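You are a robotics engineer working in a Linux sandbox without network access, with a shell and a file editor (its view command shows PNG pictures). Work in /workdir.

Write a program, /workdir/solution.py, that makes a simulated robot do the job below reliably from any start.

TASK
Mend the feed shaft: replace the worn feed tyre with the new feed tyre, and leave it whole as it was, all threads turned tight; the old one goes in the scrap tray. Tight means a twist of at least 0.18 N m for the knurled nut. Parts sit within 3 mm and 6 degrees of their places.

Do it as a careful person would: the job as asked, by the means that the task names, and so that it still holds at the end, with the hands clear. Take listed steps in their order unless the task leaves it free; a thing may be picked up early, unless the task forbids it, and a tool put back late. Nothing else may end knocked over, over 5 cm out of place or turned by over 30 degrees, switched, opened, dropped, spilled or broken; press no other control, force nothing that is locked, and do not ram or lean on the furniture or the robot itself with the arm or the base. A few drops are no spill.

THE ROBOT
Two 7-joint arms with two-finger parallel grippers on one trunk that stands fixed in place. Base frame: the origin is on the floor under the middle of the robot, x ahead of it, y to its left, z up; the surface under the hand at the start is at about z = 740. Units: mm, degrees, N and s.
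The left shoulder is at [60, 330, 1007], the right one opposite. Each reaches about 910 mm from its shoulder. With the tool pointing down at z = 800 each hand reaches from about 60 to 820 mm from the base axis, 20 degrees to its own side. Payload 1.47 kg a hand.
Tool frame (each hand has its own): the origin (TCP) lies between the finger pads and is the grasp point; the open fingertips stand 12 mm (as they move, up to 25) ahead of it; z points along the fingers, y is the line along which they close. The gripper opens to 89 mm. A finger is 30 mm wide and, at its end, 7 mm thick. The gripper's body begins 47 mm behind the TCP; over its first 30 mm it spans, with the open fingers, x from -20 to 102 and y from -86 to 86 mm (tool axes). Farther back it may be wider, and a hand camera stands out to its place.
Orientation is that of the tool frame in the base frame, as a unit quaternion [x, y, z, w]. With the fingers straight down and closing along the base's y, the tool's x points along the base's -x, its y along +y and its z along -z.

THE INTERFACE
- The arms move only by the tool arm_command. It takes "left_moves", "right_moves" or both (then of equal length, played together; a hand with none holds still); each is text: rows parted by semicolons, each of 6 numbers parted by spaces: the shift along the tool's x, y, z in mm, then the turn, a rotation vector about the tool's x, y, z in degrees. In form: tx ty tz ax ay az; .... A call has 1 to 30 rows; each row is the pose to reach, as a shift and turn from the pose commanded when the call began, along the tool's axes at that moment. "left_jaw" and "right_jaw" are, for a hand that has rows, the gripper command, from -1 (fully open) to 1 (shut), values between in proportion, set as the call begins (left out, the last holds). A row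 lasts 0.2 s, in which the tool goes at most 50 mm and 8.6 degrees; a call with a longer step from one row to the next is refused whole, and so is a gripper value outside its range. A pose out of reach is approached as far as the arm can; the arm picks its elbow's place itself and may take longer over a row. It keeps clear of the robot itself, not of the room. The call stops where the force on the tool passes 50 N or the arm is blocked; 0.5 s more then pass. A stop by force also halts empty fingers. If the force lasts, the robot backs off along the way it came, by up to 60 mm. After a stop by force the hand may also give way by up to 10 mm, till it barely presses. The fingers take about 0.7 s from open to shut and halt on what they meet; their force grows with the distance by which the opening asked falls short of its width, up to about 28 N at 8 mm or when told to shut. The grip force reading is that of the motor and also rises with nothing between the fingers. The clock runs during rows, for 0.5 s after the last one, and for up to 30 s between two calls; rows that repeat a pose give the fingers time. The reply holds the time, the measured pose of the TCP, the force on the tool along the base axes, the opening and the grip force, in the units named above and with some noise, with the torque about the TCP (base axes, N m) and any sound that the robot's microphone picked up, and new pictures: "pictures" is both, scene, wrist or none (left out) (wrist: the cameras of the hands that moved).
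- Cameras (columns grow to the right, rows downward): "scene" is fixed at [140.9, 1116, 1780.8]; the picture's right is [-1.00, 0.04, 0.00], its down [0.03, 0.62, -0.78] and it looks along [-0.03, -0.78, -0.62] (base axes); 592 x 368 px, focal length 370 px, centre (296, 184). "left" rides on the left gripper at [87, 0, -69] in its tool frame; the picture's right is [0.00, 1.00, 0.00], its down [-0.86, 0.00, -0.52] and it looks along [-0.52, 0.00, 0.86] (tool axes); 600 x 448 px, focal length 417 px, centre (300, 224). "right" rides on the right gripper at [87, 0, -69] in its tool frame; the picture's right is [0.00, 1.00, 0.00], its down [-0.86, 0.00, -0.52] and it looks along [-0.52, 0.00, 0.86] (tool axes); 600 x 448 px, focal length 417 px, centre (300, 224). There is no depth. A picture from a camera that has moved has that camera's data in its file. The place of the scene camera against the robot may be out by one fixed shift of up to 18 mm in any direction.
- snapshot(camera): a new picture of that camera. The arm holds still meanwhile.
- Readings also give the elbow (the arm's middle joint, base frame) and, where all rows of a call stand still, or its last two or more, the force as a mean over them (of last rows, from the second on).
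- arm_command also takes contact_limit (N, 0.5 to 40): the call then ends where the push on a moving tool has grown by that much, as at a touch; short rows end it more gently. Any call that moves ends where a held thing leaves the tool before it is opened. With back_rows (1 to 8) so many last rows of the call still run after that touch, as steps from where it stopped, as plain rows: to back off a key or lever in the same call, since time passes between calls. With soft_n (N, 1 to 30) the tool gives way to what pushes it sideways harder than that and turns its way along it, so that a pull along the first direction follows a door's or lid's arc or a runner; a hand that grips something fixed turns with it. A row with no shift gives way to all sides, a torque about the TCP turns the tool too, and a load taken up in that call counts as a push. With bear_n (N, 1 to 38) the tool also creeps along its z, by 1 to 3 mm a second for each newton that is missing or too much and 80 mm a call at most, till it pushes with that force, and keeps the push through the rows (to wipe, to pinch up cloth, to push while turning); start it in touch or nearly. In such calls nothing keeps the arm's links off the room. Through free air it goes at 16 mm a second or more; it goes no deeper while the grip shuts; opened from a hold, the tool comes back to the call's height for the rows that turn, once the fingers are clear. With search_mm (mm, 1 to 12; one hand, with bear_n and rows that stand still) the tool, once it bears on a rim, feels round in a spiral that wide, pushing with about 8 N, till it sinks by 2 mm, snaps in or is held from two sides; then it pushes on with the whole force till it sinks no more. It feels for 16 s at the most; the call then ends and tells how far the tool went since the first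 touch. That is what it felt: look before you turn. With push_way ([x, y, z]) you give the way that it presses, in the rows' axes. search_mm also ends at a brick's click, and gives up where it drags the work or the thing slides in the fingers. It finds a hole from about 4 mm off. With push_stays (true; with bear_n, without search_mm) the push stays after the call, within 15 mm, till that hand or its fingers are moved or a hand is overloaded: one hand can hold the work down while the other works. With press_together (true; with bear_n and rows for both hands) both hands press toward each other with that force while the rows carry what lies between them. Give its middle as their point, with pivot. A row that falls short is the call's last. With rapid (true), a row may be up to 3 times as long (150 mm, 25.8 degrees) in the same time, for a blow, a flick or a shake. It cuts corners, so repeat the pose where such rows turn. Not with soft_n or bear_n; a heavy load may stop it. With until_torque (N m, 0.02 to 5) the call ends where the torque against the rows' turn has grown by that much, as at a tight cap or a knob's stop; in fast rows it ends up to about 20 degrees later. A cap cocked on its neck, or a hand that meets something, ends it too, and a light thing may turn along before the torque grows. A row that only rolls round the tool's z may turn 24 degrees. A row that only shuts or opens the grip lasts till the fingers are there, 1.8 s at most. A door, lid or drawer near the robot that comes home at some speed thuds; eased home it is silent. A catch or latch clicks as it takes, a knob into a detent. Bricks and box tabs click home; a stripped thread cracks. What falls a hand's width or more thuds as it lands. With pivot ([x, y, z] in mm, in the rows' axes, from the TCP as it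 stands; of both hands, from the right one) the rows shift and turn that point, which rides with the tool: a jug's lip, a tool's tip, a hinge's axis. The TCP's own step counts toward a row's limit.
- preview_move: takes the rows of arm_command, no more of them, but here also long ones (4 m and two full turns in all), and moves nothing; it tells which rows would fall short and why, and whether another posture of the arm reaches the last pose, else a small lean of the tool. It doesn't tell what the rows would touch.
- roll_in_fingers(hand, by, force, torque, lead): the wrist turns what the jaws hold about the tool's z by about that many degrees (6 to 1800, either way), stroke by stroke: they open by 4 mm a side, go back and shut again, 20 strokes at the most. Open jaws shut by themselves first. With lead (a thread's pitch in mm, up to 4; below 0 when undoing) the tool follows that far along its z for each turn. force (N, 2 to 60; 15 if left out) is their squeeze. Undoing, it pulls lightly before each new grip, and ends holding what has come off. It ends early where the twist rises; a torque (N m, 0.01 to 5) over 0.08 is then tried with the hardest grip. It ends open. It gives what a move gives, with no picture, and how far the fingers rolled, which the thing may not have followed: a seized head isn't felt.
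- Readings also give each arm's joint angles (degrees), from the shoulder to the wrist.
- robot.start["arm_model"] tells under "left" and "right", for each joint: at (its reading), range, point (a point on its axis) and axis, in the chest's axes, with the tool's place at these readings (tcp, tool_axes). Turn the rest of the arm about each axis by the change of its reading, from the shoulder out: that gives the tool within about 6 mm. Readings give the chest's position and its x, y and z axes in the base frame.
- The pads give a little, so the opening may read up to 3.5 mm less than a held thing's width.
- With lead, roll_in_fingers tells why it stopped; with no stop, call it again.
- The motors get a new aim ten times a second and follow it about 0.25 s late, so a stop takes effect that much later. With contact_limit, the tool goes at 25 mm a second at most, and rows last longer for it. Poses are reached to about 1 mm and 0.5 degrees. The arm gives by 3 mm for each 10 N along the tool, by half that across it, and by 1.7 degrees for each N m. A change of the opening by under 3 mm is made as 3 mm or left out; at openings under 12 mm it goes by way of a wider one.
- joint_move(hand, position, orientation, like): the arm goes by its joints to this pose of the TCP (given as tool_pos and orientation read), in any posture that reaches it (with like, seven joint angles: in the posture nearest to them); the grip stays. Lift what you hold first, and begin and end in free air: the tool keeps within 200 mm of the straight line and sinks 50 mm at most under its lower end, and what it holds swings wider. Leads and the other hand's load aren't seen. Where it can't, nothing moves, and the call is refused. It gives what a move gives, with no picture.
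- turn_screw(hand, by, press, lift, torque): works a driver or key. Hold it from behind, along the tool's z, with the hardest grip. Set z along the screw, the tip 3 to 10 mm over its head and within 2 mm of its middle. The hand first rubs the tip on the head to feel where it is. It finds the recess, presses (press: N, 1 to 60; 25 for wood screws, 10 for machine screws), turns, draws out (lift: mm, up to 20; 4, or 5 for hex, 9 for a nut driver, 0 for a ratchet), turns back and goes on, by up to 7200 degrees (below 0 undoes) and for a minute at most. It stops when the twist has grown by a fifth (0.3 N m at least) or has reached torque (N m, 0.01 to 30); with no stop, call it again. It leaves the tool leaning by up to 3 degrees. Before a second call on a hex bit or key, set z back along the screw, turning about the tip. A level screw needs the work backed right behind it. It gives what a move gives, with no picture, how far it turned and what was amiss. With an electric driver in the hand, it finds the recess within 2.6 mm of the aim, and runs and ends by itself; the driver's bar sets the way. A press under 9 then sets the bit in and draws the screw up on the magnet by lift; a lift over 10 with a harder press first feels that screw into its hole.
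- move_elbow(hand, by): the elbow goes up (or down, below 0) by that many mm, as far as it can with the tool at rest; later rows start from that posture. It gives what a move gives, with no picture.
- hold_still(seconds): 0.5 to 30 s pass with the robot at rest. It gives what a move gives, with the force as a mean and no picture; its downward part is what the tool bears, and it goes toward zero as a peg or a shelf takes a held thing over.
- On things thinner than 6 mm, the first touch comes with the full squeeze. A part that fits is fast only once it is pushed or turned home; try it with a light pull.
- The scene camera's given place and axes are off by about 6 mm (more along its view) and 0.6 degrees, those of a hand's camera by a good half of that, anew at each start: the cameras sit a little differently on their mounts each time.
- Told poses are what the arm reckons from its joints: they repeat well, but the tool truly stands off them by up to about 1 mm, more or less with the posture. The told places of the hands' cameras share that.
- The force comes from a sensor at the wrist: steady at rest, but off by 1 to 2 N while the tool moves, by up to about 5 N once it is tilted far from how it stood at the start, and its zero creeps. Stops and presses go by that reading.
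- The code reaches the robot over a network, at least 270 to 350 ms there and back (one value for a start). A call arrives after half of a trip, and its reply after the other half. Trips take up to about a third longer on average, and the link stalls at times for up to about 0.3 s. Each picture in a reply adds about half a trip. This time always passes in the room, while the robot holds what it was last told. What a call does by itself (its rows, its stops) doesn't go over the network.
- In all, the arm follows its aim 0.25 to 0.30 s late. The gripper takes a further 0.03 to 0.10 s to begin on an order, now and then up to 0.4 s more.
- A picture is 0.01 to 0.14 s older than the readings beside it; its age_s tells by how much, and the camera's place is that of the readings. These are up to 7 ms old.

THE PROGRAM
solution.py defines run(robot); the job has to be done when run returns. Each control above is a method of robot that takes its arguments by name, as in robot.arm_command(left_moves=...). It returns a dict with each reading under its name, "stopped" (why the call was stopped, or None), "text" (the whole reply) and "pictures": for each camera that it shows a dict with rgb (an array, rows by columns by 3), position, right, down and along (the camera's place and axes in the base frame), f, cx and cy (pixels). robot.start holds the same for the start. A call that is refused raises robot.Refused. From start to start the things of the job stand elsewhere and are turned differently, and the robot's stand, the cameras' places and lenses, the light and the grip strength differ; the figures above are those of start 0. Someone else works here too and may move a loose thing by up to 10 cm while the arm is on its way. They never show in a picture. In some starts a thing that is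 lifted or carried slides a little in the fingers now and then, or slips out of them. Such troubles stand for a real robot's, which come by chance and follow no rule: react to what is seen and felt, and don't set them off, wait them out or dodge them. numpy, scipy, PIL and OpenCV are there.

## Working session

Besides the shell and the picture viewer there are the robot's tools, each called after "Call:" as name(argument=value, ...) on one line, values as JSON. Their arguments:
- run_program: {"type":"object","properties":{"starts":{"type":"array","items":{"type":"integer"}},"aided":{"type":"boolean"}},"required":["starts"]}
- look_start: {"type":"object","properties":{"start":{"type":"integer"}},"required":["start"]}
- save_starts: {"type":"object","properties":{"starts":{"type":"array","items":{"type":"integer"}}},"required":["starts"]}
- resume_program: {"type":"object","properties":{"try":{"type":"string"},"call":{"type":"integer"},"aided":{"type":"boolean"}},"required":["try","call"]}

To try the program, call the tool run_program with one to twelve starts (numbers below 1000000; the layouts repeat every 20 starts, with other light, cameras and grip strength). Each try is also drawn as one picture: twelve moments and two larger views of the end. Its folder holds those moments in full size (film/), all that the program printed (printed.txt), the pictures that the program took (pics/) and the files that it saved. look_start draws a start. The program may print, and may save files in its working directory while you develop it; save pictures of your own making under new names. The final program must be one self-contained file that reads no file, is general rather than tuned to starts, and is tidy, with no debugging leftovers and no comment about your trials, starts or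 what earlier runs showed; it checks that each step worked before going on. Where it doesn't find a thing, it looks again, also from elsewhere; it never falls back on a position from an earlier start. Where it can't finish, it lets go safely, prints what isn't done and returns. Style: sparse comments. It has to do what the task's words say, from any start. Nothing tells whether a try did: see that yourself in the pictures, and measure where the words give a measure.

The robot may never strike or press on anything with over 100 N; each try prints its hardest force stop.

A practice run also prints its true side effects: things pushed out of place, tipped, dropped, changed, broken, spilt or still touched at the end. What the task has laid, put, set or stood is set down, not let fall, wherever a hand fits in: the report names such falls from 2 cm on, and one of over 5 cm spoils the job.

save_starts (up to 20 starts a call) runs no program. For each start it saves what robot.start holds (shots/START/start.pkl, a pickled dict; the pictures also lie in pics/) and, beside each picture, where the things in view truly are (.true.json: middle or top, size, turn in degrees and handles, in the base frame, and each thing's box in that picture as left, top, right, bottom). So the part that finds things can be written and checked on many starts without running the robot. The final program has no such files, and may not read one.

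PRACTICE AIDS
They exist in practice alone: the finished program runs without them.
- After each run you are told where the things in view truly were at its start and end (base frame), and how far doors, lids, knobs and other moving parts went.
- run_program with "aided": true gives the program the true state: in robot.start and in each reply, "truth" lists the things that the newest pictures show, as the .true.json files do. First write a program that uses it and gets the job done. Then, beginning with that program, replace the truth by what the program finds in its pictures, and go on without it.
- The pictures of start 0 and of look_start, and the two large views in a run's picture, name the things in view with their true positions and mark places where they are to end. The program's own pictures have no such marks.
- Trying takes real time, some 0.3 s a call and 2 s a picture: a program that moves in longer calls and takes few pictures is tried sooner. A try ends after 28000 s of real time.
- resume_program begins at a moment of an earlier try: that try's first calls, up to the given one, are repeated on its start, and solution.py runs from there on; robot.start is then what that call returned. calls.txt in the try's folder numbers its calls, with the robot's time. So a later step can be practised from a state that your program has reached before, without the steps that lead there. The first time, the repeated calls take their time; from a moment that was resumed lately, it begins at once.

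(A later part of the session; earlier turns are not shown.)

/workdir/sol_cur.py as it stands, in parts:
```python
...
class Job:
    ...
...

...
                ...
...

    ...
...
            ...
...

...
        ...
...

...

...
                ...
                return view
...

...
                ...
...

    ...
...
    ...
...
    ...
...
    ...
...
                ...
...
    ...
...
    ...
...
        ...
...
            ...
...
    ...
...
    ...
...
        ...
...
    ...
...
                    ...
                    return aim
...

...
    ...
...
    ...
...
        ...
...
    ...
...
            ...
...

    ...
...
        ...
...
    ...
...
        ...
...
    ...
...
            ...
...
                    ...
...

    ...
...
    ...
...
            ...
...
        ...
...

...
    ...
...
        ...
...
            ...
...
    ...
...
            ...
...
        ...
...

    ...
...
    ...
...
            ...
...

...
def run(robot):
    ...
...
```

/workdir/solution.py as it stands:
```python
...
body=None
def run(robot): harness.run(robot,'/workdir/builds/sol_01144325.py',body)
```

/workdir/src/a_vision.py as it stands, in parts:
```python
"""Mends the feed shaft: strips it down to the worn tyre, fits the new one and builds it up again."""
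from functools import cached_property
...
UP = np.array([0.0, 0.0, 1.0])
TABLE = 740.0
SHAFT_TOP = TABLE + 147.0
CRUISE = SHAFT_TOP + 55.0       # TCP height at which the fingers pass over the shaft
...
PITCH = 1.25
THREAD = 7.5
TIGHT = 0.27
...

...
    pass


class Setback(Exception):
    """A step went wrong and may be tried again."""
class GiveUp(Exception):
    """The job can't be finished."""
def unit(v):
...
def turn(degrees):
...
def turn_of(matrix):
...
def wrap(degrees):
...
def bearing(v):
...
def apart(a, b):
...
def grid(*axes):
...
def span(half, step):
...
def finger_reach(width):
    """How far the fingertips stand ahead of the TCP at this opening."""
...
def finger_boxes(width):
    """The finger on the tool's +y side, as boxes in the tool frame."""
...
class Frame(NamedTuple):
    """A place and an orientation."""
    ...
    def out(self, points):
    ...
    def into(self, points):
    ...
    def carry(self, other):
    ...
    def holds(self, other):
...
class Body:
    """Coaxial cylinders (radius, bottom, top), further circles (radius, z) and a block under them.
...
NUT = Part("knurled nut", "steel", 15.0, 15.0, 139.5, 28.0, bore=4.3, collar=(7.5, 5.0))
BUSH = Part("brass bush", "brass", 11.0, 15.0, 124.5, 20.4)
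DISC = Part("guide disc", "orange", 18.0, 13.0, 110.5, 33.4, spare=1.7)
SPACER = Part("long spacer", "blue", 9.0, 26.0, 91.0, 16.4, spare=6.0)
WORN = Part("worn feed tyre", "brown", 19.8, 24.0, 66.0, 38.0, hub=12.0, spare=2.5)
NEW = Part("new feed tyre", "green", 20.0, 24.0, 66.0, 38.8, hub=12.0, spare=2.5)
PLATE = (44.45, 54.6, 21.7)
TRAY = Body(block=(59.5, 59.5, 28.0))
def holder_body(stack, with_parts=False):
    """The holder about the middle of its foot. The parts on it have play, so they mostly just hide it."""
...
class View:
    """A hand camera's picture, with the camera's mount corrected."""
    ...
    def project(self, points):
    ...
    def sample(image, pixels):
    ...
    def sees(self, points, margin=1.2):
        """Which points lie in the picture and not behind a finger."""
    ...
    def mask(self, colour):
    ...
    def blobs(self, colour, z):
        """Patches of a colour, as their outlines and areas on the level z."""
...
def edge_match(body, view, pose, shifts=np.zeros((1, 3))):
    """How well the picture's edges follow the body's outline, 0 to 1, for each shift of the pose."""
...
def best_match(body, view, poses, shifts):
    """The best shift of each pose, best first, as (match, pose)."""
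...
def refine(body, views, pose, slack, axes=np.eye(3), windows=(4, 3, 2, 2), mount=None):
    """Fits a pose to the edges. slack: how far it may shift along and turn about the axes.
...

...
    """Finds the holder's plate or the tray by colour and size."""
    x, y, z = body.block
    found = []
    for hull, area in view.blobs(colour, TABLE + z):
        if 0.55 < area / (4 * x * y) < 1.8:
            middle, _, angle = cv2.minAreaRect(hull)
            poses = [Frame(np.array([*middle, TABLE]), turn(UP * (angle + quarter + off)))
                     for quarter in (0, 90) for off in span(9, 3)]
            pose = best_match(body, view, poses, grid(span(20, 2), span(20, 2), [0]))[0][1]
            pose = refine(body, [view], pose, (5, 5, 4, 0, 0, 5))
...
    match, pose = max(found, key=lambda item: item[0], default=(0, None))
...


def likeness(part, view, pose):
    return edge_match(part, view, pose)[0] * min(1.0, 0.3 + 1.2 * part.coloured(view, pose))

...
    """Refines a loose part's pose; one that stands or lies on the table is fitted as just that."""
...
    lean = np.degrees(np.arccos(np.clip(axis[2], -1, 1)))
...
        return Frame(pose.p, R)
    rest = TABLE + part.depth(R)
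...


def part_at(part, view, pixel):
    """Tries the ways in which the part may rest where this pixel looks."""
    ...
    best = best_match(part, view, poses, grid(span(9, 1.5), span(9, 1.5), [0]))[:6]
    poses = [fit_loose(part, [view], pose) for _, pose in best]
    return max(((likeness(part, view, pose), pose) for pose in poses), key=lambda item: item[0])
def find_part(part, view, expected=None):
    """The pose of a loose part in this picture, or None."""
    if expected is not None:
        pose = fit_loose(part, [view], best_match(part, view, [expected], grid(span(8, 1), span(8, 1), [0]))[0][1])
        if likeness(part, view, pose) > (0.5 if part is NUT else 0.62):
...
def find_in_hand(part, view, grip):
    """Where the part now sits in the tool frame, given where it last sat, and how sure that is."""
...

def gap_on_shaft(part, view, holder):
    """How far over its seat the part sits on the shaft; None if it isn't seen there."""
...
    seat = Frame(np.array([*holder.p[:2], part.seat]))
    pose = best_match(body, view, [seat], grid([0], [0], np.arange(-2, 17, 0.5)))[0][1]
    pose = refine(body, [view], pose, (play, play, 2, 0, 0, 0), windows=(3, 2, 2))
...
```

```bash
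cd /workdir; python3 - <<'E'
s=open('src/a_vision.py').read()
a=s.index('def find_block'); b=s.index('def likeness')
s=s[:a]+'''def find_block(body, view, colour, plausible=lambda pose: True):
    """Finds the holder's plate or the tray by colour and size."""
    x, y, z = body.block
    found = []
    for hull, area in view.blobs(colour, TABLE + z):
        if 0.55 < area / (4 * x * y) < 1.8:
            middle, _, angle = cv2.minAreaRect(hull)
            poses = [Frame(np.array([*middle, TABLE]), turn(UP * (angle + quarter + off)))
                     for quarter in (0, 90) for off in span(9, 3)]
            pose = best_match(body, view, poses, grid(span(20, 2), span(20, 2), [0]))[0][1]
            pose = refine(body, [view], pose, (5, 5, 4, 0, 0, 5))
            if plausible(pose):
                found.append((edge_match(body, view, pose)[0], Frame(np.array([*pose.p[:2], TABLE]), pose.R)))
    match, pose = max(found, key=lambda item: item[0], default=(0, None))
    return pose if match > 0.55 else None


'''+s[b:]
a=s.index('def fit_loose'); b=s.index('def part_at')
s=s[:a]+'''def fit_loose(part, views, pose):
    """Refines a loose part's pose; one that stands or lies on the table is fitted as just that."""
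    pose = refine(part, views, pose, (5, 5, 5, 12, 12, 12), windows=(4, 3, 3, 2, 2))
    axis = pose.R[:, 2] if part.collar or pose.lean < 90 else -pose.R[:, 2]
    lean = np.degrees(np.arccos(np.clip(axis[2], -1, 1)))
    square = abs(lean - 90 * round(lean / 90)) < 8
    R = turn(UP * bearing(axis)) @ turn([0, 90 * round(lean / 90) if square else lean, 0])
    if not square:
        return Frame(pose.p, R)
    rest = TABLE + part.depth(R)
    # A single picture tells the height only by the part's size.
    doubt = 3.0 + (len(views) == 1) * np.sum((pose.p - views[0].eye.p) ** 2) / (2 * views[0].f * part.radius)
    if abs(pose.p[2] - rest) > doubt:
        return refine(part, views, Frame(pose.p, R), (3, 3, 3, 0, 0, 5), windows=(2, 2))
    pose = Frame(views[-1].at_height(views[-1].project(pose.p), rest), R)
    return refine(part, views, pose, (3, 3, 0, 0, 0, 5), windows=(2, 2))


'''+s[b:]
s=s.replace('fit_loose(part, view, pose) for','fit_loose(part, [view], pose) for').replace('fit_loose(part, view, best_match','fit_loose(part, [view], best_match')
a=s.index('def gap_on_shaft')
s=s[:a]+'''def gap_on_shaft(part, view, holder):
    """How far over its seat the part sits on the shaft; None if it isn't seen there."""
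    body, play = part, 0.0
    if part is not NUT:
        body, play = Body(part.solids, part.circles[2:], covers=[(4.2, -part.height, SHAFT_TOP - part.seat)]), 0.15
    seat = Frame(np.array([*holder.p[:2], part.seat]))
    pose = best_match(body, view, [seat], grid([0], [0], np.arange(-2, 17, 0.5)))[0][1]
    pose = refine(body, [view], pose, (play, play, 2, 0, 0, 0), windows=(3, 2, 2))
    match, coloured = edge_match(body, view, pose)[0], part.coloured(view, pose)
    note("gap", part.name, pose.p[2] - part.seat, match, coloured)
    return pose.p[2] - part.seat if match > 0.42 and (part is NUT or coloured > 0.35) else None
'''
s=s.replace('''class Setback(''','''def note(*words):
    pass


class Setback(''',1)
open('src/a_vision.py','w').write(s)
E
cat > src/b_arm.py <<'E'


class Aim(NamedTuple):
    """A pose of the TCP. At yaw 0 the camera faces the robot; a positive tilt dips the camera."""
    p: np.ndarray
    yaw: float
    tilt: float = 0.0

    @property
    def R(self):
        return turn(UP * self.yaw) @ turn([0, -self.tilt, 0]) @ np.diag([-1.0, 1.0, -1.0])

    @property
    def frame(self):
        return Frame(self.p, self.R)

    def shifted(self, by):
        return self._replace(p=self.p + by)

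    def at_height(self, z):
        return self._replace(p=np.array([*self.p[:2], z]))


def aim_for(point, in_tool, yaw, tilt=0.0):
    """The aim that brings a point of the tool frame to a point of the room."""
    aim = Aim(np.asarray(point, float), yaw, tilt)
    return aim.shifted(-aim.R @ in_tool)


def hand_hull(width):
    """Points on the outside of the hand, in the tool frame."""
    boxes = [box * side for box in finger_boxes(width) for side in ([1, 1, 1], [1, -1, 1])]
    boxes += [([-20, -45, -100], [102, 45, -47]), ([-45, -50, -170], [45, 50, -90])]
    return np.vstack([grid(*(np.linspace(a, b, int(abs(b - a) / 8) + 2) for a, b in zip(*box))) for box in boxes])


class Arm:
    def __init__(self, robot, side):
        self.robot, self.side = robot, side
        self.sign = 1 if side == "left" else -1
        self.shoulder = np.array([60.0, 330.0 * self.sign])
        self.mount, self.white, self.calibrated = np.zeros(6), None, False
        self.held = self.grip = self.grip_bias = None
        self.read(robot.start)
        self.resync()
        self.first_view = self.view(robot.start["pictures"][side])
        self.white = self.first_view.white

    def read(self, reply):
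        x, y, z, w = reply[self.side + "_orientation"]
        half = np.array([x, y, z])
        R = turn(unit(half) * 2 * np.degrees(np.arctan2(np.linalg.norm(half), w)))
        self.tool = Frame(np.array(reply[self.side + "_tool_pos"], float), R)
        self.force = np.array(reply[self.side + "_wrist_force"], float)
        self.width = reply[self.side + "_grip_width"]
        self.wrist = reply[self.side + "_joint angles"][6]
        note(self.side, reply)
        return reply

    def resync(self):
        """Takes the measured pose for the commanded one. The yaw counts whole turns, as the wrist does."""
        R = self.tool.R
        yaw = bearing([R[1, 1], -R[0, 1]])
        tilt = np.degrees(np.arctan2(-R[2, 0], -R[2, 2]))
        near = self.azimuth(self.tool.p) + self.sign * (180 + self.wrist)
        self.aim = Aim(self.tool.p, near + wrap(yaw - near), tilt)
        self.commanded = self.tool

    def azimuth(self, point):
        return bearing(point[:2] - self.shoulder)

    def yaw_at(self, point, yaw=None):
        """The given yaw as the wrist can have it there; by default an easy one."""
        middle = self.azimuth(point) + 180 * self.sign
        return middle - 140 * self.sign if yaw is None else middle + wrap(yaw - middle)

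    def over(self, point, z=CRUISE, reach=660.0):
        """An upright aim over the point, or as near to that as the arm gets."""
        way = np.asarray(point[:2]) - self.shoulder
        xy = self.shoulder + unit(way) * np.clip(np.linalg.norm(way), 260.0, reach)
        return Aim(np.array([*xy, z]), self.yaw_at(xy))

    def steps(self, path, step, swing):
        aims, a = [], self.aim
        for b in path:
            angle = np.hypot(b.yaw - a.yaw, b.tilt - a.tilt)
            n = int(max(np.linalg.norm(b.p - a.p) / step, angle / swing) + 0.999) or 1
            aims += [Aim(*(u + (v - u) * k / n for u, v in zip(a, b))) for k in range(1, n + 1)]
            a = b
        return aims

    def rows(self, rows):
        return {self.side + "_moves": "; ".join(" ".join(f"{v:.3f}" for v in row) for row in rows)}

    def rows_to(self, aims):
        return self.rows([np.r_[self.commanded.into(a.p), turn_of(self.commanded.R.T @ a.R)] for a in aims])

    def reaches(self, *path):
        try:
            reply = self.robot.preview_move(**self.rows_to(self.steps(path, 400.0, 45.0)))
        except self.robot.Refused:
            return False
        return "fall short" not in reply["text"]

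    def command(self, rows, width=None, **options):
        if width is not None:
            options[self.side + "_jaw"] = float(np.clip(1 - width / 44.4, -1, 1))
        return self.read(self.robot.arm_command(**rows, **options))

    def check_grip(self):
        if self.held and abs(self.width - self.held.width) > 3.5:
            part, self.held = self.held, None
            self.resync()
            raise Setback(f"the {part.name} slipped out of the fingers")

    def move(self, *path, step=32.0, width=None, touch=None):
        """Goes through the aims. With touch (N) it ends at a contact, and tells whether it did."""
        aims = self.steps(path, step, 7.5)
        options = {"contact_limit": touch} if touch else {}
        while aims:
            n = max(k for k in range(1, 31) if k <= len(aims) and
                    all(abs(a.yaw - self.aim.yaw) + abs(a.tilt - self.aim.tilt) < 165 for a in aims[:k]))
            chunk, aims = aims[:n], aims[n:]
            reply = self.command(self.rows_to(chunk), width, **options)
            self.check_grip()
            if touch and "as much as was asked" in (reply["stopped"] or ""):
                way = unit(chunk[-1].p - self.aim.p)
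                self.aim = chunk[-1]._replace(p=self.aim.p + way * ((self.tool.p - self.aim.p) @ way))
                self.commanded = self.aim.frame
                return True
            self.arrive(chunk[-1], reply)
        return False

    def arrive(self, aim, reply):
        miss, twist = self.tool.p - aim.p, turn_of(self.tool.R @ aim.R.T)
        if reply["stopped"] or np.linalg.norm(miss) > 6 or np.linalg.norm(twist) > 4:
            self.resync()
            raise Setback(f"the {self.side} arm fell short of its aim: {reply['stopped'] or 'out of reach'}")
        # Rows are relative, so a lasting miss in free air is an error in the reckoned command.
        share = 0.35 * (np.linalg.norm(self.force) < 3)
        self.aim, self.commanded = aim, Frame(aim.p + share * miss, turn(share * twist) @ aim.R)

    def jaw(self, width):
        self.command(self.rows([np.zeros(6)]), width)

    def release(self, extra=14.0):
        part, self.held = self.held, None
        self.jaw(part.width + extra)

    def roll(self, degrees, rise, width, swing=23.0, **options):
        """Sets the jaws, then turns about the upright tool (to the left above 0). Tells whether the twist stopped it."""
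        n = int(abs(degrees) / swing) + 1
        rows = [np.array([0, 0, -rise, 0, 0, -degrees]) * k / n for k in range(n + 1)]
        reply = self.command(self.rows(rows), width, **options)
        if reply["stopped"]:
            self.resync()
            return True
        self.arrive(Aim(self.aim.p + rise * UP, self.aim.yaw + degrees), reply)
        return False

    def view(self, picture):
        return View(picture, self.tool, self.width, self.mount, self.white)

    def look(self):
        return self.view(self.robot.snapshot(camera=self.side)["pictures"][self.side])

    def park(self):
        rest = np.array([250.0, 520.0 * self.sign, 1080.0])
        if np.linalg.norm(self.aim.p - rest) > 10:
            self.move(self.aim.at_height(max(self.aim.p[2], CRUISE)), Aim(rest, self.yaw_at(rest)), step=45.0)
E
cat > src/c_job.py <<'E'


class Job:
    def __init__(self, robot):
        self.robot = robot
        self.right, self.left = Arm(robot, "right"), Arm(robot, "left")
        self.stack = [WORN, SPACER, DISC, BUSH, NUT]
        self.loose = {}
        self.holder = self.tray = None
        self.cells = grid(np.arange(200.0, 900, 5), np.arange(-600.0, 600, 5), [TABLE])
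        self.bare = np.zeros(len(self.cells), bool)

    # ---- finding things

    def use(self, arm):
        (self.left if arm is self.right else self.right).park()
        if self.holder is not None and not arm.calibrated:
            self.calibrate(arm)
        return arm

    def look_from(self, arm, aim, width=None):
        path = [arm.aim.at_height(CRUISE)] * bool(arm.aim.p[2] < CRUISE - 5)
        arm.move(*path, aim, step=45.0, width=width)
        return arm.look()

    def sweep(self, near):
        """Views of the whole table from high up, nearest first."""
        spots = [np.array([x, y]) for x in (300.0, 470.0) for y in (-420.0, -220.0, -20.0, 180.0, 400.0)]
        spots.sort(key=lambda spot: (spot[1] > 300) != (near[1] > 300) or apart(spot + [120, 0], near) / 1e4)
        for spot in spots:
            arm = self.use(self.left if spot[1] > 300 else self.right)
            aim = arm.over(spot, TABLE + 290)
            yield self.look_from(arm, aim._replace(yaw=arm.sign * max(0.0, arm.sign * aim.yaw - 10)), 88.8)

    def search(self, name, finder, views, near):
        for view in chain(views, self.sweep(near)):
            found = finder(view)
            if found is not None:
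                return found
        raise GiveUp(f"the {name} is nowhere to be seen")

    def map_table(self, view):
        seen = view.sees(self.cells, 6.0)
        self.bare[seen] |= view.sample(view.mask("table"), view.project(self.cells[seen])[:, None])[:, 0] > 0.9

    def find_holder(self, view):
        def plausible(pose):
            if self.holder is not None:
                return apart(pose.p, self.holder.p) < 130
            return DISC.coloured(view, Frame(np.array([*pose.p[:2], DISC.seat]))) > 0.25

        return find_block(holder_body(self.stack, True), view, "slate", plausible)

    def find_tray(self, view):
        return find_block(TRAY, view, "red")

    def survey(self):
        views, ahead = [self.right.first_view, self.left.first_view], np.array([550.0, 0.0])
        for view in views:
            self.map_table(view)
        self.holder = self.search("shaft holder", self.find_holder, views, ahead)
        self.tray = self.search("scrap tray", self.find_tray, views, self.holder.p)
        self.loose[NEW] = self.search(NEW.name, lambda view: find_part(NEW, view), views[::-1], self.holder.p)
        self.use(self.right)

    def calibrate(self, arm):
        """Fits the camera's mount to views of the holder from several sides."""
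        if arm is self.right:
            self.visit_holder(rough=True)
            top = arm.over(self.holder.p, reach=720.0)
            aims = [top._replace(yaw=top.yaw - 130), top._replace(yaw=top.yaw - 65).shifted(40 * UP),
                    aim_for(top.at_height(SHAFT_TOP + 5).p, [0, 0, 60], top.yaw, 30), top]
        else:
            way = unit(self.holder.p[:2] - arm.shoulder)
            top = arm.over(self.holder.p[:2] - 50 * way, reach=600.0)
            aims = [top._replace(yaw=top.yaw - 20), arm.over(top.p[:2] - 70 * way, CRUISE + 70)]
        views = [self.look_from(arm, aim, 88.8) for aim in aims]
        body, pose = holder_body(self.stack, True), self.holder
        slack = (6, 6, 0.7, 0, 0, 3) if arm is self.right else (0.5, 0.5, 0.5, 0, 0, 0.5)
        pose = refine(body, views, pose, slack, windows=(14, 12, 10, 8, 6, 5, 4, 3, 2, 2, 2), mount=arm.mount)
        matches = [edge_match(body, view, pose)[0] for view in views]
        note("calibration", arm.side, arm.mount, pose.p, matches)
        if min(matches) < 0.55:
            arm.mount[:] = 0
            raise Setback(f"the {arm.side} camera's views of the holder don't agree")
        arm.calibrated = True
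        if arm is self.right:
            self.holder = pose
        for view in views:
            self.map_table(view)

    def track_holder(self, view):
        """Updates the holder's pose from a close view; tells whether it is about where it was."""
        body = holder_body(self.stack)
        poses = [Frame(self.holder.p, turn(UP * a) @ self.holder.R) for a in span(9, 3)]
        pose = best_match(body, view, poses, grid(span(6, 1), span(6, 1), [0]))[0][1]
        pose = refine(body, [view], pose, (3, 3, 0, 0, 0, 3), windows=(3, 2, 2))
        match = edge_match(body, view, pose)[0]
        note("holder", pose.p, bearing(pose.R[:, 0]), match)
        if match > 0.6:
            self.holder = pose
        return match > 0.6

    def visit_holder(self, rough=False):
        """Brings the open right hand over the shaft and returns its view."""
        arm = self.right
        for _ in range(4):
            view = self.look_from(arm, arm.over(self.holder.p, CRUISE + 40 * rough, 720.0), 60.0)
            if not rough and self.track_holder(view):
                return view
            before = self.holder
            self.holder = self.search("shaft holder", self.find_holder, [view], before.p)
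            self.use(arm) if arm.calibrated else None
            if rough and apart(before.p, self.holder.p) < 25:
                return view
        raise Setback("the shaft holder isn't seen clearly")

    def locate(self, part, arm=None):
        """Looks at a loose part from above, searching if need be. Returns the arm that looked and its view."""
        for _ in range(3):
            expected = self.loose.get(part)
            near = expected.p if expected else self.holder.p
            used = self.use(arm or (self.right if apart(near, self.right.shoulder) < 790 else self.left))
            view = self.look_from(used, used.over(near), 70.0)
            self.loose[part] = pose = find_part(part, view, expected)
            if pose is None:
                del self.loose[part]
                self.loose[part] = self.search(part.name, lambda view: find_part(part, view), [], near)
            elif apart(pose.p, near) < 40:
                note("located", part.name, pose.p, pose.lean, likeness(part, view, pose))
                return used, view
        raise Setback(f"the {part.name} isn't seen clearly")

    # ---- room to move

    def clearance(self, points, but=None):
        """How far the points stay from the holder, the tray and the loose parts."""
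        def block(pose, half):
            return (abs(pose.into(points)[:, :2]) - half[:2]).max(1)

        def post(pose, radius):
            return np.linalg.norm((points - pose.p)[:, :2], axis=1) - radius

        things = [(block(self.holder, PLATE), TABLE + PLATE[2]), (post(self.holder, 23), SHAFT_TOP),
                  (abs(block(self.tray, TRAY.block) + 3.5) - 3.5, TABLE + TRAY.block[2])]
        things += [(post(pose, np.hypot(part.radius, part.height / 2 * (pose.lean > 10))), pose.p[2] + part.depth(pose.R))
                   for part, pose in self.loose.items() if part is not but]
        return min(np.maximum(side, points[:, 2] - top).min() for side, top in things)

    def fits(self, aim, width, but=None):
        return self.clearance(aim.frame.out(hand_hull(width)), but) > 4

    def free_spots(self, arm, part, near):
        """Places on the bare table with room for a part and the fingers, best first."""
        shape = (len(np.unique(self.cells[:, 0])), -1)
        bare = cv2.morphologyEx(self.bare.reshape(shape).astype(np.uint8), cv2.MORPH_CLOSE, np.ones((2, 2), np.uint8))
        room = 5 * cv2.distanceTransform(np.pad(bare, 1), cv2.DIST_L2, 5)[1:-1, 1:-1].ravel()

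        def distance(point):
            return np.linalg.norm(self.cells[:, :2] - point[:2], axis=1)

        good = (room > 35) & (distance(self.holder.p) > 115) & (distance(self.tray.p) > 120)
        good &= self.cells[:, 0] < self.holder.p[0] + 30
        for reacher in {arm, self.right}:
            good &= (distance(reacher.shoulder) > 310) & (distance(reacher.shoulder) < 650)
        for other, pose in self.loose.items():
            if other is not part:
                good &= distance(pose.p) > 75
        cost = distance(near) - 2 * np.minimum(room, 70)
        for _ in range(12):
            if not good.any():
                break
            spot = self.cells[good][cost[good].argmin()]
            good &= distance(spot) > 35
            yield spot

    def yaws(self, arm, point):
        easy = arm.yaw_at(point)
        return [easy + arm.sign * off for off in (0, -15, 20, 40, 60, 80, 105, 130)]

    # ---- holding parts

    @staticmethod
    def hold_point(part, tilt):
        """Where a standing part's middle goes in the tool frame."""
        tip = finger_reach(part.width)
        lowest = np.array([15.0 if tilt else 0.0, 0.0, tip])
        up = Aim(UP, 0.0, tilt).R[2]
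        across = np.cross([0, 1, 0], up) * -7.8 * bool(tilt)
        return lowest + up * (part.height / 2 - part.spare) - across

    def close_on(self, arm, part, pose):
        """Grips a part that rests at the pose, and notes how it sits in the hand."""
        arm.jaw(0.0)
        if abs(arm.width - part.width) > 2.5:
            raise Setback(f"the fingers missed the {part.name}")
        view = arm.look()
        body = Body(part.solids, part.circles[2:], covers=[(4.2, 0, SHAFT_TOP - part.seat)]) if part in self.stack else part
        pose = refine(body, [view], pose, (0.2 if arm.aim.tilt else 1.5, 1.5, 0, 0, 0, 0), turn(UP * arm.aim.yaw), (5, 3, 2, 2))
        arm.held, arm.grip = part, arm.tool.holds(pose)
        arm.grip_bias = None
        if part not in self.stack:
            seen, match = find_in_hand(part, view, arm.grip)
            note("gripped", part.name, arm.grip.p, seen.p, turn_of(seen.R @ arm.grip.R.T), match)
            if match < 0.35 or np.linalg.norm(seen.p - arm.grip.p) > 3:
                arm.held = None
                raise Setback(f"the {part.name} doesn't sit in the fingers as it should")
            arm.grip_bias = seen.holds(arm.grip)
        self.loose.pop(part, None)

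    def regard(self, arm, view):
        """Follows a slide of the held part."""
        seen, match = find_in_hand(arm.held, view, arm.grip)
        grip = seen.carry(arm.grip_bias) if arm.grip_bias else seen
        note("in hand", arm.held.name, grip.p, grip.p - arm.grip.p, turn_of(grip.R @ arm.grip.R.T), match)
        if match > 0.35:
            arm.grip = grip
        return match > 0.35

    def pick(self, arm, part, view, plan):
        """Takes a loose part. plan gives the aim for its pose."""
        pose, width = self.loose[part], part.width + 20
        aim = plan(pose)
        arm.move(aim.at_height(CRUISE), aim.shifted((part.depth(pose.R) * 2 + 22) * UP), width=width)
        close = arm.look()
        pose = fit_loose(part, [view, close], pose)
        note("close", part.name, pose.p, pose.lean, likeness(part, close, pose), likeness(part, view, pose))
        if likeness(part, close, pose) < 0.4:
            raise Setback(f"the {part.name} is no longer where it was")
        self.loose[part], aim = pose, plan(pose)
        arm.move(aim.at_height(arm.aim.p[2] - 15))
        if arm.move(aim, step=5.0, touch=4.0):
            if arm.aim.p[2] > aim.p[2] + 4:
                raise Setback(f"the fingers met something on the way to the {part.name}")
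            arm.move(arm.aim.shifted(1.5 * UP))
        self.close_on(arm, part, pose)

    def lowest_aim(self, arm, spot, yaw, tilt):
        """The aim at which the held part or the fingers touch the level of the spot."""
        R = Aim(spot, yaw, tilt).R
        tips = grid([-15, 15], [0], [finger_reach(arm.width)]) - arm.grip.p
        depth = max(arm.held.depth(R @ arm.grip.R), -(tips @ R.T)[:, 2].min())
        return aim_for(spot + depth * UP, arm.grip.p, yaw, tilt)

    def set_down(self, arm, aim, travel):
        """Carries the held part at the travel height to the aim and lets go once it bears on something."""
        part = arm.held
        arm.move(arm.aim.at_height(max(arm.aim.p[2], travel)), aim.at_height(travel), aim.shifted(16 * UP))
        if not arm.move(aim.shifted(-14 * UP), step=3.0, touch=3.0):
            raise Setback(f"nothing bears the {part.name}")
        self.loose[part] = arm.tool.carry(arm.grip)
        note("set down", part.name, self.loose[part].p, arm.aim.p[2] - aim.p[2])
        arm.release()
        arm.move(arm.aim.shifted(30 * UP), arm.aim.at_height(CRUISE))

    def parking(self, arm, part, near, tilt):
        """An aim for setting the held part down on the table."""
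        for spot in self.free_spots(arm, part, near):
            if part is NEW and self.plan_pick(self.right, part, Frame(spot + part.height / 2 * UP), part.tilt, False) is None:
                continue
            for yaw in self.yaws(arm, spot):
                aim = self.lowest_aim(arm, spot, yaw, tilt)
                if self.fits(aim, part.width + 20, part) and arm.reaches(aim.at_height(CRUISE), aim):
                    return aim
        raise Setback(f"there is no free place for the {part.name}")

    def plan_pick(self, arm, part, pose, tilt, try_reach=True):
        """A plan for taking a standing part at this tilt of the hand, or None."""
        for yaw in self.yaws(arm, pose.p):
            def plan(pose, yaw=yaw):
                return aim_for(pose.p, self.hold_point(part, tilt), yaw, tilt)

            aim = plan(pose)
            if self.fits(aim, part.width + 20, part) and (not try_reach or arm.reaches(aim.at_height(CRUISE), aim)):
                return plan
        return None

    def plan_shift(self, arm, part, pose):
        """A plan for taking a part however it rests, and the tilt at which to set it down."""
        if pose.lean < 8:
            return self.plan_pick(arm, part, pose, 0.0), 0.0
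        lean, heading = pose.lean, bearing(-pose.R[:, 2])
        first, swing = min(lean, 30.0), min(lean, 75.0)
        options = [(heading, first, first - swing), (heading + 180, first - swing, first)]
        if lean > 170:
            options = [(yaw, 30.0, -45.0) for yaw in self.yaws(arm, pose.p)]
        elif lean > 80 and not part.collar:
            options += [(yaw + 180, a, b) for yaw, a, b in options]
        options += [(heading, 0.0, 0.0), (heading + 180, 0.0, 0.0)]
        for yaw, tilt, then in options:
            def plan(pose, yaw=arm.yaw_at(pose.p, yaw), tilt=tilt, then=then):
                # The fingers' lowest corner ends just over the support, as deep round the part as it gets.
                aim = Aim(pose.p, yaw, tilt)
                corner = np.array([15.0 * np.sign(tilt), 0.0, finger_reach(part.width)])
                room = min(part.depth(pose.R), part.radius if lean > 45 else part.height / 2) - 2.0
                ahead = turn(UP * yaw)[:, 0] * (9.0 * np.sign(tilt) if lean > 45 else 15.0 * np.sign(tilt))
                return aim.shifted(-room * UP - ahead - aim.R @ corner)

            aim = plan(pose)
            if self.fits(aim, part.width + 20, part) and arm.reaches(aim.at_height(CRUISE), aim):
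                return plan, then
        return None, 0.0

    def shift(self, arm, part, view):
        """Stands a part up, or brings it to where the right hand can take it."""
        plan, then = self.plan_shift(arm, part, self.loose[part])
        if plan is None:
            arm, view = self.locate(part, self.left if arm is self.right else self.right)
            plan, then = self.plan_shift(arm, part, self.loose[part])
        if plan is None:
            raise GiveUp(f"neither hand can get at the {part.name}")
        start = self.loose[part].p
        self.pick(arm, part, view, plan)
        aim = self.parking(arm, part, start, then)
        way = np.linspace(arm.aim.p, aim.p, 20)
        past_shaft = min(apart(p, self.holder.p) for p in way) < 160
        self.set_down(arm, aim, CRUISE if past_shaft else TABLE + 95)

    def fetch(self, part):
        """Ends with the part standing in the right hand."""
        for _ in range(6):
            arm, view = self.locate(part)
            pose = self.loose[part]
            plan = arm is self.right and pose.lean < 8 and self.plan_pick(arm, part, pose, part.tilt)
            if plan:
                return self.pick(arm, part, view, plan)
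            self.shift(arm, part, view)
        raise Setback(f"the {part.name} won't stand up")

    # ---- on the shaft

    def on_axis(self, z):
        return np.array([*self.holder.p[:2], z])

    def is_on_shaft(self, part):
        self.use(self.right)
        gap = gap_on_shaft(part, self.visit_holder(), self.holder)
        self.stack = [other for other in self.stack if other is not part] + [part] * (gap is not None)
        return gap

    def surround(self, part, gap):
        """Lowers the open fingers round the top part."""
        arm = self.right
        middle = self.on_axis(part.seat + gap)
        aim = aim_for(middle, self.hold_point(part, part.tilt), arm.yaw_at(middle), part.tilt)
        near = aim.shifted((SHAFT_TOP - part.seat + part.height / 2 + 10) * UP)
        arm.move(near, width=part.width + 16)
        if not self.track_holder(arm.look()) or apart(self.holder.p, middle) > 2:
            raise Setback("the shaft holder has moved")
        arm.move(aim, step=20.0)
        return Frame(middle)

    def nut_aim(self, gap):
        return aim_for(self.on_axis(NUT.seat + gap), self.hold_point(NUT, 0.0), self.right.aim.yaw)

    def wind_back(self, wrist):
        """Turns the open hand to this wrist angle and centres it on the nut. Returns the nut's gap."""
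        arm = self.right
        arm.roll(arm.wrist - wrist, 0.0, NUT.width + 12)
        view = arm.look()
        gap = gap_on_shaft(NUT, view, self.holder) if self.track_holder(view) else None
        if gap is None:
            raise Setback("the knurled nut isn't seen on the shaft")
        arm.move(self.nut_aim(gap))
        return gap

    def unscrew(self, gap):
        """Turns the nut until a light pull lifts it."""
        arm = self.right
        self.surround(NUT, gap)
        for _ in range(12):
            gap = self.wind_back(155.0)
            if gap < 0.5:
                arm.roll(40.0, 0.1, 0.0, swing=6.0)
            sweep = arm.wrist + 155.0
            if arm.roll(sweep, PITCH * sweep / 360, 0.0, until_torque=0.25):
                raise Setback("the knurled nut turns too hard")
            if gap + PITCH * sweep / 360 > THREAD:
                rest = arm.force[2]
                arm.move(arm.aim.shifted(2.2 * UP))
                if arm.force[2] > min(rest, 0) - 2.0:
                    return Frame(arm.tool.out(self.hold_point(NUT, 0.0)))
        raise Setback("the knurled nut doesn't come off")

    def take_off(self, part, gap):
        arm = self.right
        self.close_on(arm, part, self.unscrew(gap) if part is NUT else self.surround(part, gap))
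        rise = SHAFT_TOP + 14 - (arm.tool.out(arm.grip.p)[2] - part.height / 2)
        self.stack.remove(part)
        self.loose[part] = Frame(self.on_axis(TABLE + part.height / 2) + [-60, 0, 0])
        arm.move(arm.aim.shifted(rise * UP), step=10.0)
        self.regard(arm, arm.look())

    def strip(self, part):
        """Takes a part off the shaft and stands it on the table."""
        gap = self.is_on_shaft(part)
        if gap is None:
            return self.locate(part)
        self.take_off(part, gap)
        arm = self.right
        self.set_down(arm, self.parking(arm, part, self.holder.p + [-60, -90, 0], 0.0), arm.aim.p[2])

    def in_tray(self, pose):
        return abs(self.tray.into(pose.p)[:2]).max() < 45 and pose.p[2] < TABLE + 30

    def look_at_tray(self):
        arm = self.right
        view = self.look_from(arm, arm.over(self.tray.p[:2] - [50, 0], CRUISE + 20))
        tray = self.find_tray(view)
        self.tray = tray or self.search("scrap tray", self.find_tray, [], self.tray.p)
        self.use(arm)
        return view

    def scrap(self):
        arm = self.right
        gap = self.is_on_shaft(WORN) if WORN in self.stack or WORN in self.loose else None
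        if gap is None:
            self.locate(WORN)
            if self.in_tray(self.loose[WORN]):
                return
            self.fetch(WORN)
        else:
            self.take_off(WORN, gap)
        for _ in range(3):
            floor = self.tray.p + 4 * UP
            aims = (self.lowest_aim(arm, floor, yaw, arm.aim.tilt) for yaw in self.yaws(arm, floor))
            aim = next((a for a in aims if self.fits(a, WORN.width + 14, WORN) and arm.reaches(a.at_height(CRUISE), a)), None)
            if aim is None:
                raise Setback("there is no way into the scrap tray")
            back = -70 * turn(UP * aim.yaw)[:, 0]
            arm.move(arm.aim.at_height(max(arm.aim.p[2], CRUISE - 10)), aim.shifted(back / 2).at_height(CRUISE - 10), aim.shifted(back / 2 + 50 * UP))
            view = arm.look()
            break
        self.set_down(arm, aim, aim.p[2] + 50)
        self.locate(WORN)
        if not self.in_tray(self.loose[WORN]):
            raise Setback("the worn feed tyre isn't in the scrap tray")

    def shaft_aim(self, z):
        """The aim that holds the part upright on the shaft's axis with its lower face at z."""
        arm = self.right
        axis = arm.grip.R[:, 2] * -np.sign(arm.grip.R[2, 2])
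        tilt = np.degrees(np.arctan2(-axis[0], -axis[2]))
        return aim_for(self.on_axis(z + arm.held.height / 2), arm.grip.p, arm.yaw_at(self.holder.p), tilt)

    def settle(self, aim):
        arm = self.right
        arm.move(aim, step=15.0)
        for _ in range(3):
            if apart(arm.tool.p, aim.p) < 0.35:
                break
            arm.move(aim)

    def thread_on(self, part):
        """Slides the held part down the shaft until it bears."""
        arm = self.right
        hover = self.shaft_aim(SHAFT_TOP + (14 if part.tilt else 30))
        arm.move(arm.aim.at_height(hover.p[2]), hover)
        view = arm.look()
        if not self.regard(arm, view) or not self.track_holder(view):
            raise Setback(f"the {part.name} and the shaft aren't both seen")
        if abs(self.shaft_aim(0).tilt - part.tilt) > 8 or abs(arm.grip.p - self.hold_point(part, part.tilt)).max() > 8:
            raise Setback(f"the {part.name} has slid too far in the fingers")
        self.settle(self.shaft_aim(SHAFT_TOP + 3))
        if arm.move(self.shaft_aim(SHAFT_TOP - 5), step=1.6, touch=3.0):
            note("RIM", arm.tool.carry(arm.grip).p - self.holder.p)
            arm.command(arm.rows([np.zeros(6)] * 2), bear_n=5, search_mm=3, push_way=list(-arm.tool.R[2]))
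            arm.resync()
            if arm.tool.out(arm.grip.p)[2] - part.height / 2 > SHAFT_TOP - 2.5:
                raise Setback(f"the {part.name} didn't go over the shaft")
        seat = part.seat - part.height / 2 + THREAD * (part is NUT)
        for limit in (5.0, 9.0, 14.0):
            arm.move(self.shaft_aim(seat - 4), step=5.0 if part is not NUT else 2.0, touch=limit)
            left = arm.tool.out(arm.grip.p)[2] - part.height / 2 - seat
            note("lowered", part.name, left)
            if left < 2:
                break

    def fit(self, part):
        arm = self.right
        if part in self.loose and apart(self.loose[part].p, self.holder.p) > 70 or self.is_on_shaft(part) is None:
            self.fetch(part)
            self.loose[part] = Frame(self.on_axis(TABLE + part.height / 2) + [-60, 0, 0])
            self.thread_on(part)
            arm.release()
            self.stack.append(part)
            if part is NUT:
                del self.loose[part]
                return
            gap = self.is_on_shaft(part)
            if gap is None or gap > 2:
                raise Setback(f"the {part.name} isn't on its seat")
        self.loose.pop(part, None)

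    def tighten(self):
        arm = self.right
        if arm.aim.p[2] > CRUISE - 15:
            gap = self.is_on_shaft(NUT)
            self.surround(NUT, gap)
        arm.move(self.nut_aim(THREAD))
        for _ in range(12):
            gap = self.wind_back(-155.0)
            last = gap < 1.5
            sweep = 155.0 - arm.wrist
            if arm.roll(-sweep, -PITCH * sweep / 360 - 0.3, 0.0, swing=12.0 if last else 23.0, until_torque=0.12):
                break
        arm.jaw(NUT.width + 12)
        arm.move(self.nut_aim(0.0))
        gap = self.wind_back(-60.0)
        if gap > 0.8:
            raise Setback("the knurled nut binds before it is down")
        reply = arm.read(self.robot.roll_in_fingers(hand=arm.side, by=180, lead=PITCH, torque=TIGHT))
        arm.resync()
        if "rose to the torque" not in reply["text"]:
            raise Setback("the knurled nut isn't tight")
        gap = self.is_on_shaft(NUT)
        if gap is None or gap > 0.8:
            raise Setback("the knurled nut isn't down")

    # ---- the job

    def recover(self):
        """Sets down what is held and lifts the hands clear."""
        for arm in (self.right, self.left):
            part = arm.held
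            if part:
                middle = arm.tool.out(arm.grip.p)
                if apart(middle, self.holder.p) < 5 and middle[2] - part.height / 2 < SHAFT_TOP - 3:
                    arm.release()
                else:
                    arm.move(arm.aim.at_height(max(arm.aim.p[2], CRUISE)))
                    self.set_down(arm, self.parking(arm, part, middle, arm.aim.tilt), CRUISE)
            if arm.aim.p[2] < CRUISE - 5:
                arm.jaw(min(arm.width + 14, 88.8))
                arm.move(arm.aim.at_height(CRUISE), step=20.0)

    def attempt(self, step, *args):
        for tries in range(6):
            try:
                if tries:
                    self.recover()
                return step(*args)
            except Setback as why:
                print(f"trying again: {why}")
        raise GiveUp("too many setbacks")

    def mend(self):
        self.attempt(self.survey)
        for part in (NUT, BUSH, DISC, SPACER):
            self.attempt(self.strip, part)
        self.attempt(self.scrap)
        for part in (NEW, SPACER, DISC, BUSH, NUT):
            self.attempt(self.fit, part)
        self.attempt(self.tighten)


def run(robot):
    job = Job(robot)
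    try:
        job.mend()
        print("done")
    except GiveUp as why:
        print(f"not done: {why}")
E
sed -i 's/^from functools import cached_property/from functools import cached_property\nfrom itertools import chain/' src/a_vision.py
cat > harness.py <<'E'
# development wrapper: logs calls, pictures and (if aided) the truth
import sys,pickle,time,traceback,importlib.util,numpy as np
np.set_printoptions(suppress=True,linewidth=250,precision=2)
def load(path):
    sp=importlib.util.spec_from_file_location('sol',path); m=importlib.util.module_from_spec(sp); sp.loader.exec_module(m); return m
class Wrap:
    def __init__(s,r):
        s._r=r; s.start=r.start; s.Refused=r.Refused; s.log=[]; s.last=dict(r.start); s.n=0; s.job=None; s.states={}; s.T={}
    def __getattr__(s,name):
        def call(**kw):
            t=time.time(); out=getattr(s._r,name)(**kw); s.n+=1
            fr=[f.name for f in traceback.extract_stack()[:-1] if 'sol_' in f.filename and f.name not in('run','mend','attempt','command','<genexpr>')]
            tag='>'.join(fr[-3:])
            if name=='snapshot':
                h=kw['camera']; s.log.append(dict(n=s.n,tag=f'{s.n} '+'>'.join(fr[-3:-1]),hand=h,pic=out['pictures'][h],pos=s.last[h+'_tool_pos'],quat=s.last[h+'_orientation'],w=s.last[h+'_grip_width'],truth=out.get('truth'),mount=getattr(s.job,h).mount.copy(),white=getattr(s.job,h).white,holder=s.job.holder and tuple(s.job.holder),stack=[p.name for p in s.job.stack],held=getattr(s.job,h).held and (getattr(s.job,h).held.name,tuple(getattr(s.job,h).grip))))
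                ch=''
                for t_ in out.get('truth') or []:
                    if 'centre' in t_:
                        v=(t_['centre'],t_.get('tilt'),t_['yaw'] if 'holder' in t_['name'] else None)
                        if s.T.get(t_['name'])!=v and t_['name'] in s.T: ch+=f" [{t_['name']} {v[0]} tilt {v[1]} yaw {t_['yaw']}]"
                        s.T[t_['name']]=v
                print(f'{s.n:4d} look#{len(s.log)-1} {h} {tag}{ch}')
            elif name=='preview_move':
                if 'fall short' in out['text']: print(f'{s.n:4d} preview {out["text"][:130]}')
            else:
                s.last.update(out); h='left' if 'left_moves' in kw or kw.get('hand')=='left' else 'right'
                ex=' | '.join(l for l in out['text'].split('\n') if not l.startswith(('left_','right_','chest','t:','right joints','left joints')))
                if 'as much as was asked' in ex and 'force' in ex: ex='TOUCH '+ex[11:18]+(' heard' if 'heard' in ex else '')
                print(f"{s.n:4d} {out['t']:6.1f} ({time.time()-t:4.1f}) {h[0]} {tag} {out[h+'_tool_pos']} F{out[h+'_wrist_force']} Tz {out[h+'_wrist_torque'][2]} w{out[h+'_grip_width']} q7 {out[h+'_joint angles'][6]:.0f} {ex[:260]}")
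            return out
        return call
def make(robot,path):
    m=load(path); w=Wrap(robot)
    def note(*a):
        if len(a)==2 and isinstance(a[1],dict): return
        print('       *',*[np.round(x,2) if isinstance(x,(float,list,np.floating)) else x for x in a])
    m.note=note
    init=m.Job.__init__
    def init2(self,*a): w.job=self; init(self,*a)
    m.Job.__init__=init2
    return m,w
def run(robot,path,body=None):
    m,w=make(robot,path); t0=time.time()
    try: (body or (lambda m,w:m.run(w)))(m,w)
    except Exception: traceback.print_exc(file=sys.stdout)
    pickle.dump(w.log,open('log.pkl','wb')); print('real %.0f s, sim %.0f s'%(time.time()-t0,w.last['t']))
E
cat > build.sh <<'E'
#!/bin/bash
# build.sh: joins the sources and points solution.py at them through the harness
cd /workdir; mkdir -p builds; n=$(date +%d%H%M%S); cat src/a_vision.py src/b_arm.py src/c_job.py > builds/sol_$n.py; cp builds/sol_$n.py sol_cur.py
python3 -m pyflakes sol_cur.py 2>/dev/null; python3 -c "import sol_cur"
{ echo "import sys; sys.path.insert(0,'/workdir'); import harness, numpy as np"; if [ -n "$1" ]; then cat $1; else echo "body=None"; fi; echo "def run(robot): harness.run(robot,'/workdir/builds/sol_$n.py',body)"; } > solution.py
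E
chmod +x build.sh; ./build.sh; python3 -c "
from sol_cur import *
for p in (NUT,BUSH,DISC,SPACER,NEW): print(p.name,Job.hold_point(p,p.tilt), Job.hold_point(p,p.tilt)-Aim(UP,0,p.tilt).R[2]*p.height/2)
print(Aim(UP,0,30).R)"
```

```text
knurled nut [ 0.          0.         19.46303498] [ 0.          0.         26.96303498]
brass bush [ 0.          0.         19.68463422] [ 0.          0.         27.18463422]
guide disc [ 0.          0.         19.84409977] [ 0.          0.         26.34409977]
long spacer [ 0.          0.         18.19554527] [ 0.          0.         31.19554527]
new feed tyre [ 3.49500185  0.         19.86118335] [ 9.49500185  0.         30.25348819]
[[-0.8660254  0.         0.5      ]
 [ 0.         1.         0.       ]
 [-0.5        0.        -0.8660254]]
```

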